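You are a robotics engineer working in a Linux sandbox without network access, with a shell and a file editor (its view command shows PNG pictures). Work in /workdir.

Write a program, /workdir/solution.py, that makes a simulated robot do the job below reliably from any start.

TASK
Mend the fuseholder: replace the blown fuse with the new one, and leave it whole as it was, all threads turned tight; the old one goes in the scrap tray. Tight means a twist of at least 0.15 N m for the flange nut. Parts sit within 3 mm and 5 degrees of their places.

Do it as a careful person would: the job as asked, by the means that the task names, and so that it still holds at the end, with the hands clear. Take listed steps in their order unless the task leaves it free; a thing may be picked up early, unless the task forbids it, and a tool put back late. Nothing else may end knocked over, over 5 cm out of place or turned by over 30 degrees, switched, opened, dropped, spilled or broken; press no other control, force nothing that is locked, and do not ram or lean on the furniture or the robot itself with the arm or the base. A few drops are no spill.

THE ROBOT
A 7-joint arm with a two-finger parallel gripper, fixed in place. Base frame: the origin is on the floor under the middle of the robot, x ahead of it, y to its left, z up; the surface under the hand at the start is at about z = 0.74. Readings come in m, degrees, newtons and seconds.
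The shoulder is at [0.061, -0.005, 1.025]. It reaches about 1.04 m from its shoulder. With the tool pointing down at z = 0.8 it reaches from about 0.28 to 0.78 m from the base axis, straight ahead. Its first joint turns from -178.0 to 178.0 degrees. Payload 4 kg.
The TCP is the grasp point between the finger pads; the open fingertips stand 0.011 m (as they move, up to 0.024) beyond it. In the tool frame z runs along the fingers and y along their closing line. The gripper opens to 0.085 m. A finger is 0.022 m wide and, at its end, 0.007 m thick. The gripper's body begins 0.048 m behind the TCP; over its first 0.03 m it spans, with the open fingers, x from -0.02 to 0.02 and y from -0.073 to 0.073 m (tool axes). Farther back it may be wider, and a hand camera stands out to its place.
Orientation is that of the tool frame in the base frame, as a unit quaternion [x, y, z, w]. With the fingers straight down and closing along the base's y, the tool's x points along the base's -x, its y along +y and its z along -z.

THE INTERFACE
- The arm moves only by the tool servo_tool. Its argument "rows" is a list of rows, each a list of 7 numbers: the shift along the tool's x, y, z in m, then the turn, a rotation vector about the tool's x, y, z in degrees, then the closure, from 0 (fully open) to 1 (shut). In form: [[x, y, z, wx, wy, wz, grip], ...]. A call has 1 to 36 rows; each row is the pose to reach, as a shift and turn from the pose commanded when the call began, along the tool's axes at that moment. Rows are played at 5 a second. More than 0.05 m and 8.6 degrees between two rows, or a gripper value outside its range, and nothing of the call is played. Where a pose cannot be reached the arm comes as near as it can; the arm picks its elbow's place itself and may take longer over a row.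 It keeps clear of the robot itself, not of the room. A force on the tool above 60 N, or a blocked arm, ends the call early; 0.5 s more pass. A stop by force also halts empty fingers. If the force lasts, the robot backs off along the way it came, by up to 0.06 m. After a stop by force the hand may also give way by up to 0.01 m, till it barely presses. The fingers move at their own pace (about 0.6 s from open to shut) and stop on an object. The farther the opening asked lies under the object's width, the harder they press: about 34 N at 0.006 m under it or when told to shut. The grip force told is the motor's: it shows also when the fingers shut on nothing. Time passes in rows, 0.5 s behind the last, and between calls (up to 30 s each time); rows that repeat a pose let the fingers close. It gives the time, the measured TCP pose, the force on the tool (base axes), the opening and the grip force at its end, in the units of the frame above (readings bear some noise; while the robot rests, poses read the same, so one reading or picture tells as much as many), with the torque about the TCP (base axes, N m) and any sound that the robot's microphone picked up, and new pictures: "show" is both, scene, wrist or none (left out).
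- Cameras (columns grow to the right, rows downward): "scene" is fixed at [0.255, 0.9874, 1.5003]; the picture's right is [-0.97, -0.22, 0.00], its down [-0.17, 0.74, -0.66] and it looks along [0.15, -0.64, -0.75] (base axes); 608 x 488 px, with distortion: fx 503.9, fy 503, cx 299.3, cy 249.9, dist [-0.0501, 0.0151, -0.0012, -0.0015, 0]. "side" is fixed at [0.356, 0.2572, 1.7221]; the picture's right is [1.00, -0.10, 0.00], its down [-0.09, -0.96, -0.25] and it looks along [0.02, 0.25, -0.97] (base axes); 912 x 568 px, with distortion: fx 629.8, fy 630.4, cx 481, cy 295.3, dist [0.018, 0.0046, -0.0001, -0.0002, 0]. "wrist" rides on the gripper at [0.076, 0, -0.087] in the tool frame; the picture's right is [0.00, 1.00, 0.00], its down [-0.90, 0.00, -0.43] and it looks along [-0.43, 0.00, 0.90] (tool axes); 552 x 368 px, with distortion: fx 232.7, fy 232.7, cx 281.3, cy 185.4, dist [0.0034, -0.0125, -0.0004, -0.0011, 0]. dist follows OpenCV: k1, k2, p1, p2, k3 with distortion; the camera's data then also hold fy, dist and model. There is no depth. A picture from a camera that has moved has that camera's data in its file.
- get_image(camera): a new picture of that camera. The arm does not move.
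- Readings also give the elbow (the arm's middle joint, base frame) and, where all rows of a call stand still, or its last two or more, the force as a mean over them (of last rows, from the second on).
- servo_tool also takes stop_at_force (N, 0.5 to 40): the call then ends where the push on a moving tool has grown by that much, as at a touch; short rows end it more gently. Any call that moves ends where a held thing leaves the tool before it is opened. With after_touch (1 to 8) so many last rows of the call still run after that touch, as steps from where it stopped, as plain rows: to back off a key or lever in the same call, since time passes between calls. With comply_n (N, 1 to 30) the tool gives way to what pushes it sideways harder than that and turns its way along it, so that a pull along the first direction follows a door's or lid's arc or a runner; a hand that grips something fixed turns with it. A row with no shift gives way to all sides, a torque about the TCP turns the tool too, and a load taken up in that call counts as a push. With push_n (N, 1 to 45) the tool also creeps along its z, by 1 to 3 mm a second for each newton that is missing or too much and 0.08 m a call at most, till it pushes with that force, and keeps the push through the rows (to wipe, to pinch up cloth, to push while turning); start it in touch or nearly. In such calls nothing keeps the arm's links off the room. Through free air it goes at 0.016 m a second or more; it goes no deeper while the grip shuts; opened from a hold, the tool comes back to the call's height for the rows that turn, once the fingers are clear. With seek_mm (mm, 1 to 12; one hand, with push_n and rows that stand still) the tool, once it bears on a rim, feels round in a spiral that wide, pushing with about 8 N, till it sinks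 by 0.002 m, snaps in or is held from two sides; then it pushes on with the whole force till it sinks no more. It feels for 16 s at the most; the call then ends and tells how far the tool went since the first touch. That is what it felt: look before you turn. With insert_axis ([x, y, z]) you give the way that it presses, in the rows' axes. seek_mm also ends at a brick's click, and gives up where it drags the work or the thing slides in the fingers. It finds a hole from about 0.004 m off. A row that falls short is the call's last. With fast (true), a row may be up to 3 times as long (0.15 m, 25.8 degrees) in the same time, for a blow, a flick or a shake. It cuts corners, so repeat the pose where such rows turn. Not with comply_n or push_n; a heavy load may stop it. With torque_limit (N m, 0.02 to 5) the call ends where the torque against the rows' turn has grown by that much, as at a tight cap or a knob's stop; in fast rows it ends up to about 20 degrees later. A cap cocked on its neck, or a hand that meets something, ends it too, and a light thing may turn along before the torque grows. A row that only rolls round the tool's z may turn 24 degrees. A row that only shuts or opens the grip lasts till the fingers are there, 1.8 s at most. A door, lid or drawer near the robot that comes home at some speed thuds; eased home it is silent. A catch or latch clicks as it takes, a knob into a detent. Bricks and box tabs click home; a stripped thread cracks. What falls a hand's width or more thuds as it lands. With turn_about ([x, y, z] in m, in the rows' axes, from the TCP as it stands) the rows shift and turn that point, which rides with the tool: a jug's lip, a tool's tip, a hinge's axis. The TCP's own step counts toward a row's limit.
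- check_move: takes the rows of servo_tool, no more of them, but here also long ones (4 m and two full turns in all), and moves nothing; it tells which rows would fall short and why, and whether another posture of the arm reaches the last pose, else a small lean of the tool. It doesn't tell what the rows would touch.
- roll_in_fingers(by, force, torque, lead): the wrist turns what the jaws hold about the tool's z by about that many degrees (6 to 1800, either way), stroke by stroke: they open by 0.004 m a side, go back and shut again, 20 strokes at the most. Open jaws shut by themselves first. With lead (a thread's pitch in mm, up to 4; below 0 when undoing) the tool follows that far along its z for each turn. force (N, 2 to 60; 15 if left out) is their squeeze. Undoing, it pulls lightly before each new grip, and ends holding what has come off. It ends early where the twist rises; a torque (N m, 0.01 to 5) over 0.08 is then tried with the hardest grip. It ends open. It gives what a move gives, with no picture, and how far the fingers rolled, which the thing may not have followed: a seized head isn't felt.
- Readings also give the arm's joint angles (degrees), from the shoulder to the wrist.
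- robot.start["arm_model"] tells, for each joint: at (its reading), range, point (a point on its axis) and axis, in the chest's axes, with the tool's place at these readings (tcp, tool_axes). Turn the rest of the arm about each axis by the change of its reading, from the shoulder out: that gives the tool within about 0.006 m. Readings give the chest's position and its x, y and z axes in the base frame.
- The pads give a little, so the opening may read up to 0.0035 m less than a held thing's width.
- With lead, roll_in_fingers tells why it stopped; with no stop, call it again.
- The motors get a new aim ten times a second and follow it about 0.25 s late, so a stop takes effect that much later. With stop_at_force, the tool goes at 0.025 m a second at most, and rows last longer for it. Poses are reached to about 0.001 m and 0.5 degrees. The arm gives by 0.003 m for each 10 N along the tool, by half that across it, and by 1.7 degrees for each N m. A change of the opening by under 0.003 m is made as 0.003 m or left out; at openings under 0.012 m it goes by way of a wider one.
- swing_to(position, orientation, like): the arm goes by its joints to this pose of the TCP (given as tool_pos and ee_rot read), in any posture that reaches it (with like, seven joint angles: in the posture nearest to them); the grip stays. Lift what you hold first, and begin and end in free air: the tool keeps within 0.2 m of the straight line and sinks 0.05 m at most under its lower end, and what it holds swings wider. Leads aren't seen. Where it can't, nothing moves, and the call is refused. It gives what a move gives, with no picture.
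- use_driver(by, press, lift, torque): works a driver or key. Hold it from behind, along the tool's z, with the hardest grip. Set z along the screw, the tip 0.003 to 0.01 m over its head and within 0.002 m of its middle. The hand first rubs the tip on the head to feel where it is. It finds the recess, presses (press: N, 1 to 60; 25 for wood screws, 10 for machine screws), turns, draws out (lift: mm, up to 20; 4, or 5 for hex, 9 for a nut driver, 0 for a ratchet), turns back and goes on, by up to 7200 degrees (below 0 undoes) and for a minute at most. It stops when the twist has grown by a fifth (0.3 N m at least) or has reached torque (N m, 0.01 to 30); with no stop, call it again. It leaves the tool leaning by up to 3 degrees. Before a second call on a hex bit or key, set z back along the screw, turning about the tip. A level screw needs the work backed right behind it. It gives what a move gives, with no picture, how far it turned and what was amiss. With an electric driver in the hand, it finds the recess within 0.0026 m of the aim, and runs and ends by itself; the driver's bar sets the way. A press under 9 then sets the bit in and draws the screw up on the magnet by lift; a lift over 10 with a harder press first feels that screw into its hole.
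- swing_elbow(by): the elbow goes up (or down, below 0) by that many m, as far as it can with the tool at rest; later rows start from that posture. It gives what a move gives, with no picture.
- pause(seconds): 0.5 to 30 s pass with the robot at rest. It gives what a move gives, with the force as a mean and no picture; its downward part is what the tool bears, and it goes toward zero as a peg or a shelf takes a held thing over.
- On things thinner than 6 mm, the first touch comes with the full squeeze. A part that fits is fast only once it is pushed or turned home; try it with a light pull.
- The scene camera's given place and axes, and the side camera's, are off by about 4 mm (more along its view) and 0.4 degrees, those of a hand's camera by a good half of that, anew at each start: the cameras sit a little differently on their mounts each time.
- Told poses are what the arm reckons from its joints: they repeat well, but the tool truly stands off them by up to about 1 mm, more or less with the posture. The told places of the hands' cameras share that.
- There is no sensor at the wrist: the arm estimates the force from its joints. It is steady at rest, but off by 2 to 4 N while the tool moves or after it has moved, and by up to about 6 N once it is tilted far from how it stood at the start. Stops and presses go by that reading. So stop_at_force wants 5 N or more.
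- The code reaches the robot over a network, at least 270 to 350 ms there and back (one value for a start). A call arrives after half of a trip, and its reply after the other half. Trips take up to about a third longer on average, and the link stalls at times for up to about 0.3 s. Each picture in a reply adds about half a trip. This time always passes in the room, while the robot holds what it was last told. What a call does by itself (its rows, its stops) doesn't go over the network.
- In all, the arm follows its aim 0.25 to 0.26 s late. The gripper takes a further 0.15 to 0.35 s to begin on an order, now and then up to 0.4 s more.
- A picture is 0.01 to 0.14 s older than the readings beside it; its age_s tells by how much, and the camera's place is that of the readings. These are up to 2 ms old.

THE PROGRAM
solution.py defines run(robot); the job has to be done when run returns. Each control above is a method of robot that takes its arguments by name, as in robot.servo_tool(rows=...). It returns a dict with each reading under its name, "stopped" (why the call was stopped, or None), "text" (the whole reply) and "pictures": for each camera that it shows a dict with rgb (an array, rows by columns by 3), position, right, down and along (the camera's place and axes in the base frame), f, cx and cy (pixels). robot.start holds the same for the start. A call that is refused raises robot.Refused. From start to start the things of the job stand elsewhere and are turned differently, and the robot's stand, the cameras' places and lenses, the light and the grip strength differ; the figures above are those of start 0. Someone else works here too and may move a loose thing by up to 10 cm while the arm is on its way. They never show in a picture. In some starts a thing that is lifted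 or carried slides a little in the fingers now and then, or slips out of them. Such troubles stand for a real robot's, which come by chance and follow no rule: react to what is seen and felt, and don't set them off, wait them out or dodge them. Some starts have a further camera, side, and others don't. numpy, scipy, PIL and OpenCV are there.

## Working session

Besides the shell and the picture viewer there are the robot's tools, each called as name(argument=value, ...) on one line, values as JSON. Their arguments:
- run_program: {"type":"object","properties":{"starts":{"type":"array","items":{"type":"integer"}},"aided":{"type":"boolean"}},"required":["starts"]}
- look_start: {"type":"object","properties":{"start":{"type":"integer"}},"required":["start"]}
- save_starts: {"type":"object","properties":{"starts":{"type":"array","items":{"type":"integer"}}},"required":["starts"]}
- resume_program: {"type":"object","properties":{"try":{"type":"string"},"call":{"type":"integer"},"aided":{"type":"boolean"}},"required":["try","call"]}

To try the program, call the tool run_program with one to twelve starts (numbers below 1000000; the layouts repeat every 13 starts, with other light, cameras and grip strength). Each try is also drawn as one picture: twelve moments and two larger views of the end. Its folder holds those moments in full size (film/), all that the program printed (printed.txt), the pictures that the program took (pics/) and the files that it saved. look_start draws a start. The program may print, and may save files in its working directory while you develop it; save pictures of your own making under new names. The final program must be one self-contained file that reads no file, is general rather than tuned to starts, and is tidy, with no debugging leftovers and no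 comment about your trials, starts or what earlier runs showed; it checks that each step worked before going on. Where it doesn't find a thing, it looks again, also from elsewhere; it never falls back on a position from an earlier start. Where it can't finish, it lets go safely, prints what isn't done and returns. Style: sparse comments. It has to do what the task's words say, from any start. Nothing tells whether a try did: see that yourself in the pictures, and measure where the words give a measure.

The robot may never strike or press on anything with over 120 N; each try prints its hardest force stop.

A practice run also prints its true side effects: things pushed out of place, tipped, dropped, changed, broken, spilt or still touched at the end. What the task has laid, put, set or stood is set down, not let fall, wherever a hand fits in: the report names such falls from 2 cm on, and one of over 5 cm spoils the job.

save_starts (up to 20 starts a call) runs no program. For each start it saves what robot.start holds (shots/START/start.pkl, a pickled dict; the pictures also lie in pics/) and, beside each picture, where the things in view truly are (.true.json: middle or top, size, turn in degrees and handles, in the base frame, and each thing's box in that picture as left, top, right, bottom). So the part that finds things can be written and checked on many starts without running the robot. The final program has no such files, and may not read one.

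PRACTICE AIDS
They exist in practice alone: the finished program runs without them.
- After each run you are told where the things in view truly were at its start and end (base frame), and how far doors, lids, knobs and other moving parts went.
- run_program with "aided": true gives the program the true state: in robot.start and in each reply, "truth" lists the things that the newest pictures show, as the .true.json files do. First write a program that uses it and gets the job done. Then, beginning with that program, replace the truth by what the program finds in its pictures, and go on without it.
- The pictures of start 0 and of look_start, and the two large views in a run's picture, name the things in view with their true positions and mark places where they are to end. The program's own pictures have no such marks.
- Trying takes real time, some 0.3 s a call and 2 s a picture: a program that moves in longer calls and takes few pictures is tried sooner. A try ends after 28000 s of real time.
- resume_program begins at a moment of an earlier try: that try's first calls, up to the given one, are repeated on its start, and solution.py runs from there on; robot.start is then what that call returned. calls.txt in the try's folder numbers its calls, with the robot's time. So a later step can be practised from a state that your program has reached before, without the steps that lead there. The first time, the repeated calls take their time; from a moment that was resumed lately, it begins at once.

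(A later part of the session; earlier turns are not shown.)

View /tmp/m.png

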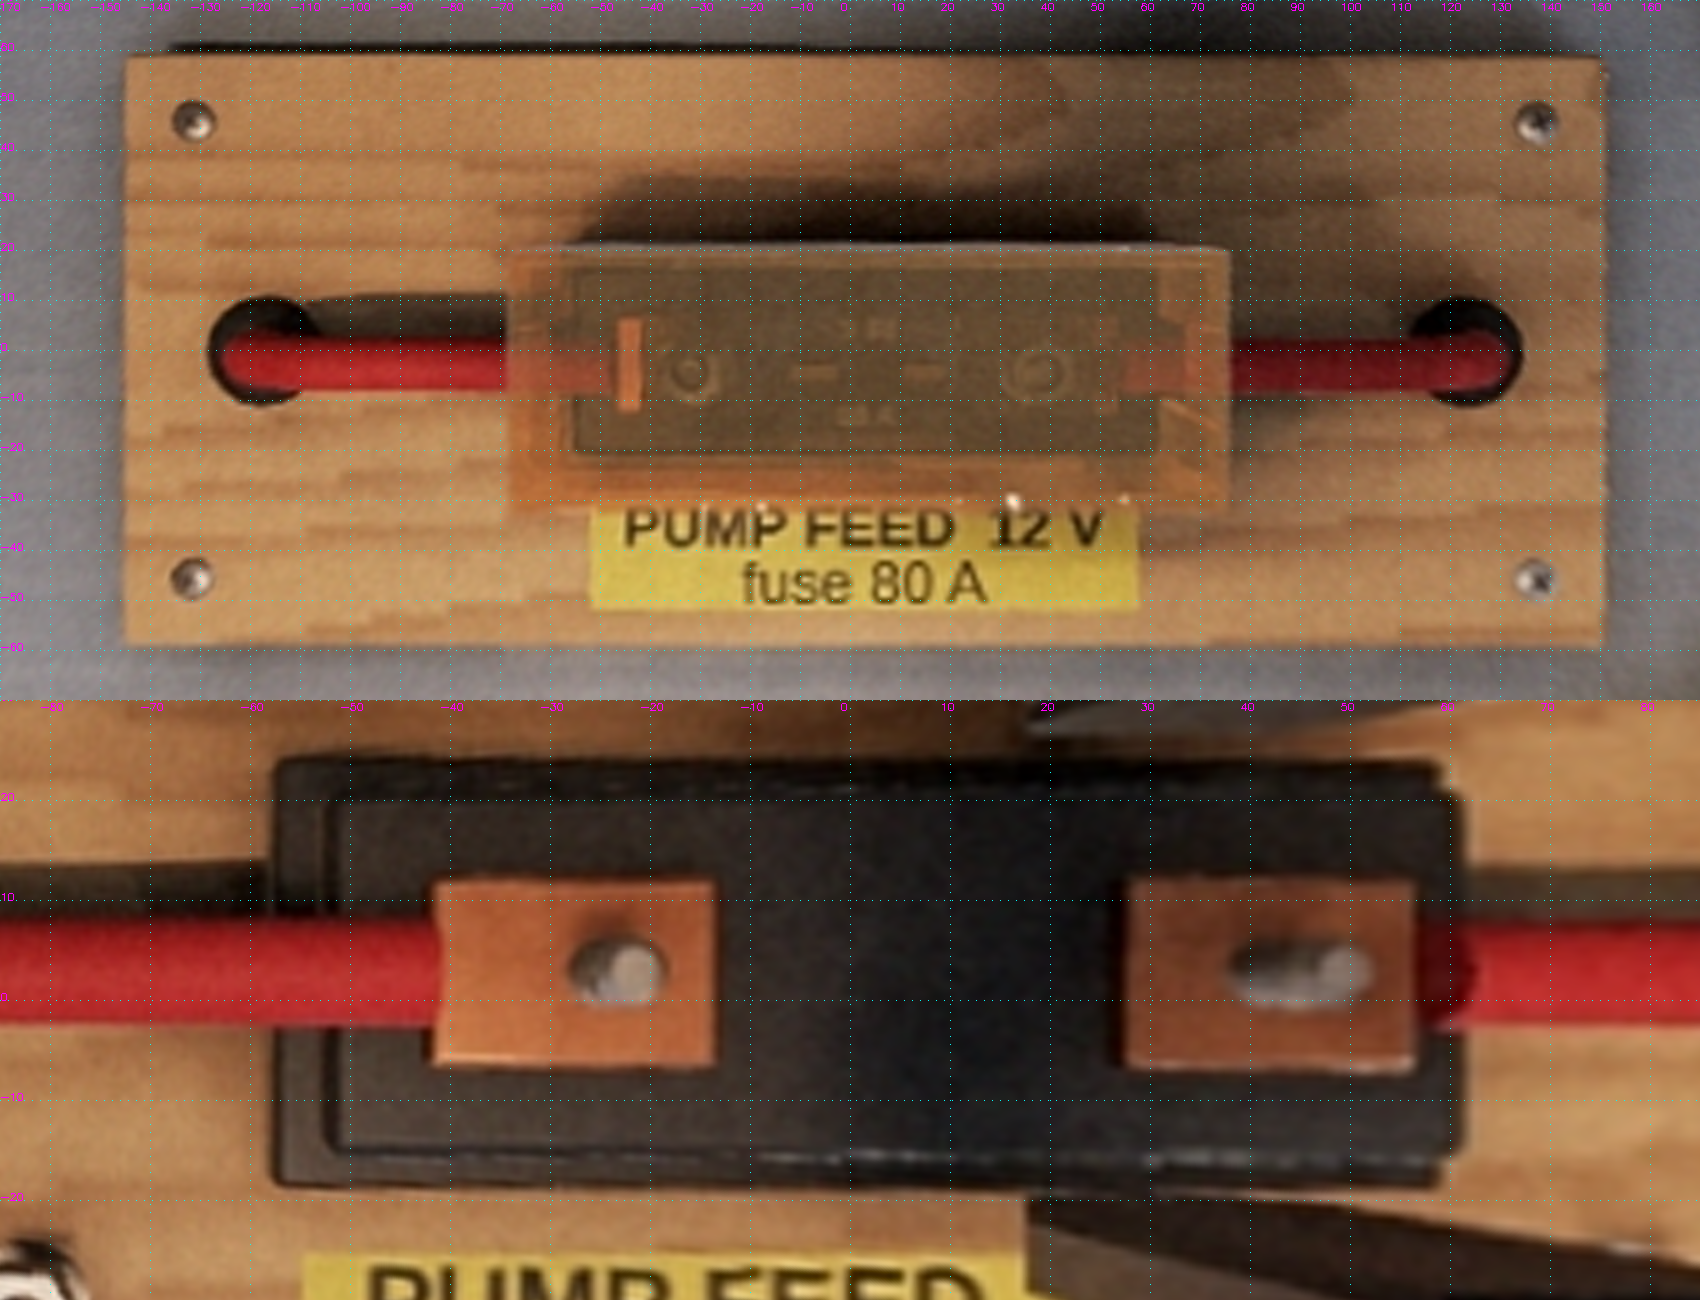

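```bash
cd /workdir && ls && ls runs dev && cat dev/base.py && cat dev/rect.py
```

```text
dev
pics
runs
shots
solution.py
start0
dev:
base.py
explore1.py
mont.py
rect.py
snaps.py

runs:
002_start0
003_start0
004_start0
005_start0
006_start0
007_start0
008_start0
009_start0
010_start0
011_start0
012_start0
013_start0
014_start0
015_start0
016_start0
016_start12
016_start5
017_start5
018_start5
import numpy as np, cv2, pickle
from scipy.spatial.transform import Rotation as Rot
np.set_printoptions(precision=4, suppress=True)
Z = np.array([0, 0, 1.0])

def down(yaw, pitch=0.0):
    return Rot.from_euler('ZY', [yaw, 180 - pitch], degrees=True)

def heading(deg):
    return np.array([np.cos(np.radians(deg)), np.sin(np.radians(deg)), 0.0])

def wrap(a, period=360.0):
    return (a + period / 2) % period - period / 2

class Arm:
    def __init__(self, robot):
        self.r = robot
        self.read(robot.start)
        self.grip = float(np.clip(1 - self.opening / 0.0853, 0, 1)) if self.last['grip_force'] < 5 else 1.0
        self.p = self.pos.copy()
        ahead = -self.rot.apply([1, 0, 0])
        yaw = np.degrees(np.arctan2(ahead[1], ahead[0]))
        az = np.degrees(np.arctan2(self.p[1], self.p[0]))
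        guess = az - 180 + self.last['joint angles'][6]
        self.yaw, self.pitch = guess + wrap(yaw - guess), float(np.degrees(np.arcsin(ahead[2])))
        self.R = down(self.yaw, self.pitch)
    def read(self, rep):
        self.last = rep
        self.pos = np.array(rep['tool_pos'], float)
        self.rot = Rot.from_quat(rep['ee_rot'])
        self.f = np.array(rep['contact_force'], float)
        self.opening = rep['opening']
        return rep
    def play(self, poses, **kw):
        """poses: list of (p, yaw, pitch, grip)"""
        rows = []
        for p, yaw, pitch, g in poses:
            w = (self.R.inv() * down(yaw, pitch)).as_rotvec(degrees=True)
            rows.append([float(v) for v in (*self.R.inv().apply(p - self.p), *w, g)])
        rep = self.read(self.r.servo_tool(rows=rows, **kw))
        if 'out of reach' in rep['text']: print('SHORT', extra(rep))
        p, yaw, pitch, self.grip = poses[-1]
        if np.linalg.norm(self.pos - p) > 0.006 and not rep['stopped']: p = self.pos.copy()
        if rep['stopped'] or 'push_n' in kw:
            ahead = -self.rot.apply([1, 0, 0])
            y = np.degrees(np.arctan2(ahead[1], ahead[0]))
            if abs(yaw - self.yaw) > 1e-6: yaw = yaw + wrap(y - yaw)
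            d = p - self.p
            if 'push_n' in kw: p = self.pos.copy()
            elif np.linalg.norm(d) > 1e-6:
                p = self.p + d * np.clip((self.pos - self.p) @ d / (d @ d), 0, 1)
        self.p, self.yaw, self.pitch = np.array(p, float), yaw, pitch
        self.R = down(yaw, pitch)
        return rep
    def move(self, p=None, yaw=None, pitch=0.0, step=0.03, ang=8.0, hold=0, **kw):
        p = self.p if p is None else np.array(p, float)
        yaw = self.yaw if yaw is None else yaw
        a, b = np.r_[self.p, self.yaw, self.pitch], np.r_[p, yaw, pitch]
        n = max(1, int(np.ceil(max(np.linalg.norm((b - a)[:3]) / step, np.linalg.norm((b - a)[3:]) / ang))))
        poses = [a + (b - a) * k / n for k in range(1, n + 1)] + [b] * hold
        poses = [(q[:3], q[3], q[4], self.grip) for q in poses]
        for i in range(0, len(poses), 21):
            rep = self.play(poses[i:i + 21], **kw)
            if rep['stopped']: break
        return rep
    def jaws(self, opening, **kw):
        return self.play([(self.p, self.yaw, self.pitch, float(np.clip(1 - opening / 0.085, 0, 1)))], **kw)
    def pic(self, cam='wrist'):
        self.shot = self.r.get_image(camera=cam)
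        return self.shot['pictures'][cam]
    def say(self, tag=''):
        l = self.last
        yerr = (self.rot * self.R.inv()).as_rotvec(degrees=True)[2]
        print(tag, 't', l['clock'], 'p', self.pos, 'err', ((self.pos - self.p) * 1000).round(1), 'yaw %.1f%+.1f' % (self.yaw, yerr), 'F', self.f, 'Mz', l['moment'][2], 'op', l['opening'], 'gf', l['grip_force'], ('STOP ' + l['stopped'][:60]) if l['stopped'] else '', extra(l))

def extra(rep):
    skip = ('clock','tool_pos','ee_rot','contact_force','moment','opening','grip_force','joint angles','elbow','chest','joints allow','mean force', 'stopped in row')
    return ' | '.join(l for l in rep['text'].split('\n') if not l.startswith(skip))

def truth(rep, *names):
    for t in rep.get('truth', []):
        if any(n in t['name'] for n in names): print('    T', t['name'], t.get('centre'), t.get('yaw'), t.get('tilt'), t.get('foot_top_z'))

def G(op): return float(np.clip(1 - op / 0.085, 0, 1))

def twist(a, pivot, seq, **kw):
    """seq: (yaw, z, grip) about a vertical axis through pivot."""
    off = a.R.inv().apply(np.r_[pivot[:2] - a.p[:2], 0])
    rows = [[0.0, 0.0, float(a.p[2] - z), 0.0, 0.0, float(a.yaw - y), float(g)] for y, z, g in seq]
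    rep = a.read(a.r.servo_tool(rows=rows, turn_about=[float(v) for v in off], **kw))
    if rep['stopped']:
        a.say('twist stopped'); raise SystemExit
    a.yaw, z, a.grip = seq[-1]
    a.R = down(a.yaw)
    a.p = np.r_[(np.r_[pivot[:2], 0] - a.R.apply(off))[:2], z]
    return rep

def strokes(a, S, y0, y1, z, dz, n):
    m = int(np.ceil(abs(y1 - y0) / 23))
    one = lambda z: ([(y0, z, 1.0)] + [(y, z + dz, 1.0) for y in np.linspace(y0, y1, m + 1)[1:]] + [(y1, z + dz, 1.0), (y1, z + dz, G(0.016))]
                     + [(y, z + dz, G(0.016)) for y in np.linspace(y1, y0, m + 1)[1:]] + [(y0, z + dz, G(0.016))])
    per = 36 // len(one(z))
    while n > 0:
        seq = []
        for k in range(min(per, n)):
            seq += one(z); z += dz
        n -= per
        twist(a, S, seq); a.say('strokes')

import numpy as np, cv2, pickle, sys
def proj(p, X):
    A=np.array([p['right'],p['down'],p['along']]); q=(X-p['position'])@A.T
    x,y=q[...,0]/q[...,2],q[...,1]/q[...,2]; k1,k2,p1,p2,k3=p['dist']; r=x*x+y*y; s=1+k1*r+k2*r*r
    return np.stack([p['f']*(x*s+2*p1*x*y+p2*(r+2*x*x))+p['cx'],p['fy']*(y*s+p1*(r+2*y*y)+2*p2*x*y)+p['cy']],-1)
def rect(f,H,psi,z,ur,vr,res):
    p=pickle.load(open(f,'rb'))['pic']
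    c,s=np.cos(np.radians(psi)),np.sin(np.radians(psi))
    u,v=np.meshgrid(np.arange(*ur,res),np.arange(vr[1],vr[0],-res))
    X=np.stack([H[0]+(c*u-s*v)/1000,H[1]+(s*u+c*v)/1000,0*u+z],-1)
    q=proj(p,X).astype('f4'); im=cv2.remap(p['rgb'],q[...,0],q[...,1],cv2.INTER_CUBIC)
    for g in range(-200,201,10):
        x=int(round((g-ur[0])/res)); y=int(round((vr[1]-g)/res))
        if 0<=x<im.shape[1]: im[::8,x]=(0,255,255); cv2.putText(im,str(g),(x-10,10),0,0.35,(255,0,255))
        if 0<=y<im.shape[0]: im[y,::8]=(0,255,255); cv2.putText(im,str(g),(0,y),0,0.35,(255,0,255))
    return im
if __name__=='__main__':
    H=(0.585,0.0697)
    a=rect('runs/016_start5/s02_board.pkl',H,-90,0.755,(-170,170),(-70,70),0.2)
    b=rect('runs/016_start5/s22_empty_holder.pkl',H,-90,0.765,(-85,85),(-30,30),0.1)
    cv2.imwrite('/tmp/m.png',np.vstack([a,b])[...,::-1])
```

```bash
cd /workdir && cat dev/explore1.py && cat dev/snaps.py dev/mont.py && cat shots/0/pics/*wrist*.true.json | head -150
```

```text
import numpy as np, cv2, pickle
from scipy.spatial.transform import Rotation as Rot
np.set_printoptions(precision=4, suppress=True)
Z = np.array([0, 0, 1.0])

def down(yaw, pitch=0.0):
    return Rot.from_euler('ZY', [yaw, 180 - pitch], degrees=True)

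def heading(deg):
    return np.array([np.cos(np.radians(deg)), np.sin(np.radians(deg)), 0.0])

def wrap(a, period=360.0):
    return (a + period / 2) % period - period / 2

class Arm:
    def __init__(self, robot):
        self.r = robot
        self.read(robot.start)
        self.grip = float(np.clip(1 - self.opening / 0.0853, 0, 1)) if self.last['grip_force'] < 5 else 1.0
        self.p = self.pos.copy()
        ahead = -self.rot.apply([1, 0, 0])
        yaw = np.degrees(np.arctan2(ahead[1], ahead[0]))
        az = np.degrees(np.arctan2(self.p[1], self.p[0]))
        guess = az - 180 + self.last['joint angles'][6]
        self.yaw, self.pitch = guess + wrap(yaw - guess), float(np.degrees(np.arcsin(ahead[2])))
        self.R = down(self.yaw, self.pitch)
    def read(self, rep):
        self.last = rep
        self.pos = np.array(rep['tool_pos'], float)
        self.rot = Rot.from_quat(rep['ee_rot'])
        self.f = np.array(rep['contact_force'], float)
        self.opening = rep['opening']
        return rep
    def play(self, poses, **kw):
        """poses: list of (p, yaw, pitch, grip)"""
        rows = []
        for p, yaw, pitch, g in poses:
            w = (self.R.inv() * down(yaw, pitch)).as_rotvec(degrees=True)
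            rows.append([float(v) for v in (*self.R.inv().apply(p - self.p), *w, g)])
        rep = self.read(self.r.servo_tool(rows=rows, **kw))
        if 'out of reach' in rep['text']: print('SHORT', extra(rep))
        p, yaw, pitch, self.grip = poses[-1]
        if np.linalg.norm(self.pos - p) > 0.006 and not rep['stopped']: p = self.pos.copy()
        if rep['stopped'] or 'push_n' in kw:
            ahead = -self.rot.apply([1, 0, 0])
            y = np.degrees(np.arctan2(ahead[1], ahead[0]))
            if abs(yaw - self.yaw) > 1e-6: yaw = yaw + wrap(y - yaw)
            d = p - self.p
            if 'push_n' in kw: p = self.pos.copy()
            elif np.linalg.norm(d) > 1e-6:
                p = self.p + d * np.clip((self.pos - self.p) @ d / (d @ d), 0, 1)
        self.p, self.yaw, self.pitch = np.array(p, float), yaw, pitch
        self.R = down(yaw, pitch)
        return rep
    def move(self, p=None, yaw=None, pitch=0.0, step=0.03, ang=8.0, hold=0, **kw):
        p = self.p if p is None else np.array(p, float)
        yaw = self.yaw if yaw is None else yaw
        a, b = np.r_[self.p, self.yaw, self.pitch], np.r_[p, yaw, pitch]
        n = max(1, int(np.ceil(max(np.linalg.norm((b - a)[:3]) / step, np.linalg.norm((b - a)[3:]) / ang))))
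        poses = [a + (b - a) * k / n for k in range(1, n + 1)] + [b] * hold
        poses = [(q[:3], q[3], q[4], self.grip) for q in poses]
        for i in range(0, len(poses), 21):
            rep = self.play(poses[i:i + 21], **kw)
            if rep['stopped']: break
        return rep
    def jaws(self, opening, **kw):
        return self.play([(self.p, self.yaw, self.pitch, float(np.clip(1 - opening / 0.085, 0, 1)))], **kw)
    def pic(self, cam='wrist'):
        self.shot = self.r.get_image(camera=cam)
        return self.shot['pictures'][cam]
    def say(self, tag=''):
        l = self.last
        yerr = (self.rot * self.R.inv()).as_rotvec(degrees=True)[2]
        print(tag, 't', l['clock'], 'p', self.pos, 'err', ((self.pos - self.p) * 1000).round(1), 'yaw %.1f%+.1f' % (self.yaw, yerr), 'F', self.f, 'Mz', l['moment'][2], 'op', l['opening'], 'gf', l['grip_force'], ('STOP ' + l['stopped'][:60]) if l['stopped'] else '', extra(l))

def extra(rep):
    skip = ('clock','tool_pos','ee_rot','contact_force','moment','opening','grip_force','joint angles','elbow','chest','joints allow','mean force', 'stopped in row')
    return ' | '.join(l for l in rep['text'].split('\n') if not l.startswith(skip))

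def truth(rep, *names):
    for t in rep.get('truth', []):
        if any(n in t['name'] for n in names): print('    T', t['name'], t.get('centre'), t.get('yaw'), t.get('tilt'), t.get('foot_top_z'))

def G(op): return float(np.clip(1 - op / 0.085, 0, 1))

def twist(a, pivot, seq, **kw):
    """seq: (yaw, z, grip) about a vertical axis through pivot."""
    off = a.R.inv().apply(np.r_[pivot[:2] - a.p[:2], 0])
    rows = [[0.0, 0.0, float(a.p[2] - z), 0.0, 0.0, float(a.yaw - y), float(g)] for y, z, g in seq]
    rep = a.read(a.r.servo_tool(rows=rows, turn_about=[float(v) for v in off], **kw))
    if rep['stopped']:
        a.say('twist stopped'); raise SystemExit
    a.yaw, z, a.grip = seq[-1]
    a.R = down(a.yaw)
    a.p = np.r_[(np.r_[pivot[:2], 0] - a.R.apply(off))[:2], z]
    return rep

def strokes(a, S, y0, y1, z, dz, n):
    m = int(np.ceil(abs(y1 - y0) / 23))
    one = lambda z: ([(y0, z, 1.0)] + [(y, z + dz, 1.0) for y in np.linspace(y0, y1, m + 1)[1:]] + [(y1, z + dz, 1.0), (y1, z + dz, G(0.016))]
                     + [(y, z + dz, G(0.016)) for y in np.linspace(y1, y0, m + 1)[1:]] + [(y0, z + dz, G(0.016))])
    per = 36 // len(one(z))
    while n > 0:
        seq = []
        for k in range(min(per, n)):
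            seq += one(z); z += dz
        n -= per
        twist(a, S, seq); a.say('strokes')

def run(robot):
    a = Arm(robot)
    T = {}
    for t in robot.start['truth']:
        if 'centre' in t or t['name'] not in T: T.setdefault(t['name'], []).append(t)
    c = lambda t: np.r_[t.get('centre', t.get('top'))[:2], 0]
    H = np.mean([c(t) for k in ('flange nut', 'amber cover') for t in T[k]], 0)
    psi = T['amber cover'][0]['yaw']; U = heading(psi); V = heading(psi + 90)
    def snap(tag, *names):
        pic = a.pic(); snap.n = getattr(snap, 'n', 0) + 1; print('PIC', snap.n, tag, a.last['clock']); truth(a.shot, *names)
        pickle.dump(dict(pic=pic, pos=a.pos, quat=a.rot.as_quat(), opening=a.opening, truth=a.shot.get('truth'), yaw=a.yaw), open('s%02d_%s.pkl' % (snap.n, tag.replace(' ', '_')), 'wb'))
    def put(P, yaw, z0, z1):
        a.move(P + z0*Z, yaw); a.move(P + z1*Z, yaw, step=0.004, stop_at_force=6); a.say('put')
    a.move(H - 0.15*V + 0.98*Z, psi); snap('survey')
    a.move(H - 0.05*V + 0.90*Z, psi - 90); snap('board')
    a.move(H - 0.04*V + 0.88*Z, psi - 180); snap('board')
    a.move(H - 0.02*V + 0.88*Z, psi); snap('board')
    a.jaws(0.06); a.move(H + 0.84*Z); a.move(H + 0.797*Z, psi, step=0.015); a.jaws(0); snap('cover gripped')
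    a.move(H + 0.81*Z, psi, step=0.004); a.move(H + 0.835*Z, psi); snap('cover held')
    P = H - 0.115*V
    a.move(P + 0.835*Z); put(P, psi, 0.78, 0.765); a.jaws(0.06); a.move(P + 0.85*Z); snap('cover down', 'cover')
    a.jaws(0.016)
    a.move(H + 0.84*Z); snap('open holder')
    for s in (-1, 1):
        S = H + s*0.031*U
        a.move(S + s*0.005*heading(psi - 30) + 0.83*Z, psi - 30)
        a.move(np.r_[a.p[:2], 0.8088], step=0.007)
        strokes(a, S, psi - 30, psi + 30, 0.8088, 0.00014, 33); snap('short done', 'flange')
        z = 0.8135
        a.move(S + z*Z)
        for k in range(14):
            twist(a, S, [(a.yaw, z, 1.0)] + [(y, z + 0.0002, 1.0) for y in np.linspace(psi - 30, psi + 30, 4)[1:]]); a.say('turn')
            z0 = a.pos[2]
            a.move(S + (z + 0.005)*Z); a.say('pull')
            if a.pos[2] - z0 > 0.003: break
            a.move(S + z*Z); twist(a, S, [(a.yaw, z, G(0.016))] + [(y, z, G(0.016)) for y in np.linspace(psi + 30, psi - 30, 4)[1:]])
        a.move(S + 0.825*Z); snap('nut held', 'flange')
        Q = H + s*0.085*U - 0.036*V
        a.move(Q + 0.825*Z, psi); put(Q, psi, 0.79, 0.775); snap('nut put'); a.jaws(0.03); a.move(Q + 0.81*Z); snap('nut down', 'flange')
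        a.move(Q + 0.83*Z); a.jaws(0.016)
    a.move(H + 0.83*Z); a.jaws(0.04); snap('no nuts')
    a.move(H + 0.803*Z, step=0.007); a.say(); a.jaws(0); a.say('fuse'); snap('old gripped')
    a.move(H + 0.825*Z, step=0.004); a.say(); snap('old held', 'blown')
    a.move(H + 0.84*Z)
    t = T['scrap tray'][0]; P = c(t)
    a.move(P + 0.84*Z, t['yaw']); snap('over tray')
    put(P, t['yaw'], 0.78, 0.76); a.jaws(0.034); a.move(P + 0.86*Z); snap('in tray', 'blown')
    a.move(H + 0.86*Z, psi); a.move(H + 0.83*Z); snap('empty holder'); a.move(H + 0.86*Z)
    t = T['new fuse'][0]; P = c(t); az = np.degrees(np.arctan2(P[1], P[0]))
    y = az - 110 + wrap(t['yaw'] - az + 110, 180)
    a.jaws(0.045); a.move(P + 0.86*Z, y); snap('new fuse', 'new'); a.move(P + 0.81*Z, y); snap('new fuse', 'new')
    a.move(P + 0.767*Z, step=0.01); a.jaws(0); a.say('new'); snap('new gripped')
    a.move(P + 0.83*Z); snap('new held', 'new')
    a.move(H + 0.83*Z, psi); snap('new over', 'new')
import sys, pickle, glob
from PIL import Image, ImageDraw
# usage: snaps.py cols scale crop files...
cols, sc = int(sys.argv[1]), float(sys.argv[2]); crop = tuple(int(v) for v in sys.argv[3].split(','))
ims=[]
for f in sys.argv[4:]:
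    d=pickle.load(open(f,'rb')); m=Image.fromarray(d['pic']['rgb']).crop(crop)
    m=m.resize((int(m.width*sc),int(m.height*sc)),Image.BICUBIC)
    ImageDraw.Draw(m).text((3,3),'/'.join(f.split('/')[-2:]),fill=(255,0,255)); ims.append(m)
w,h=ims[0].size
W=Image.new('RGB',(w*cols,h*((len(ims)+cols-1)//cols)))
for i,m in enumerate(ims): W.paste(m,(i%cols*w,i//cols*h))
W.save('/tmp/m.png')
import sys
from PIL import Image, ImageDraw
# usage: mont.py out cols scale [crop=l,t,r,b] files...
out, cols, sc = sys.argv[1], int(sys.argv[2]), float(sys.argv[3])
fs = sys.argv[4:]; crop=None
if fs[0].startswith('crop='): crop=tuple(int(v) for v in fs[0][5:].split(',')); fs=fs[1:]
ims=[]
for f in fs:
    m=Image.open(f).convert('RGB')
    if crop: m=m.crop(crop)
    m=m.resize((int(m.width*sc),int(m.height*sc)),Image.BICUBIC)
    ImageDraw.Draw(m).text((3,3),'/'.join(f.split('/')[-3:]).replace('pics/','').replace('.png',''),fill=(255,255,0)); ims.append(m)
w=max(m.width for m in ims); h=max(m.height for m in ims)
W=Image.new('RGB',(w*cols,h*((len(ims)+cols-1)//cols)))
for i,m in enumerate(ims): W.paste(m,(i%cols*w,i//cols*h))
W.save(out)
{"time_s": 0.0, "things": [{"name": "new fuse", "centre": [0.316, 0.624, 0.747], "size": [0.082, 0.022, 0.014], "yaw": -154.0, "tilt": 0, "foot_top_z": [0.74, 0.754], "box": [544, -6, 565, 42]}, {"name": "flange nut", "centre": [0.413, 0.485, 0.784], "size": [0.014, 0.014, 0.01], "yaw": -45.0, "tilt": 0, "foot_top_z": [0.778, 0.789], "box": [451, 75, 466, 87]}, {"name": "flange nut", "centre": [0.457, 0.441, 0.784], "size": [0.014, 0.014, 0.01], "yaw": -45.0, "tilt": 0, "foot_top_z": [0.778, 0.789], "box": [411, 109, 425, 119]}, {"name": "amber cover", "centre": [0.435, 0.463, 0.783], "size": [0.117, 0.043, 0.036], "yaw": -45.0, "tilt": 0, "foot_top_z":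 [0.765, 0.801], "box": [388, 49, 497, 142]}, {"name": "blown fuse", "centre": [0.435, 0.463, 0.781], "size": [0.082, 0.022, 0.014], "yaw": -45.0, "tilt": 0, "foot_top_z": [0.774, 0.788], "box": [407, 70, 467, 124]}, {"name": "scrap tray", "top": [0.588, 0.244, 0.744], "size": [0.12, 0.076], "yaw": -36.0}, {"name": "nut driver", "centre": [0.661, 0.371, 0.807], "size": [0.029, 0.034, 0.118], "yaw": -45.0, "tilt": 0, "foot_top_z": [0.748, 0.866], "box": [344, 229, 366, 275]}, {"name": "scrap tray", "centre": [0.588, 0.244, 0.751], "size": [0.13, 0.085, 0.022], "yaw": -36.0, "tilt": 0, "foot_top_z": [0.74, 0.762], "box": [239, 147, 320, 227]}]}
```

```bash
cd /workdir && python dev/mont.py /tmp/a.png 4 0.8 shots/{0..12}/pics/*scene.png && python dev/mont.py /tmp/b.png 4 0.85 shots/{0..12}/pics/*wrist.png && python dev/snaps.py 3 1.1 0,0,552,368 runs/016_start5/s0[1-9]*.pkl
```

```text
(no output)
```

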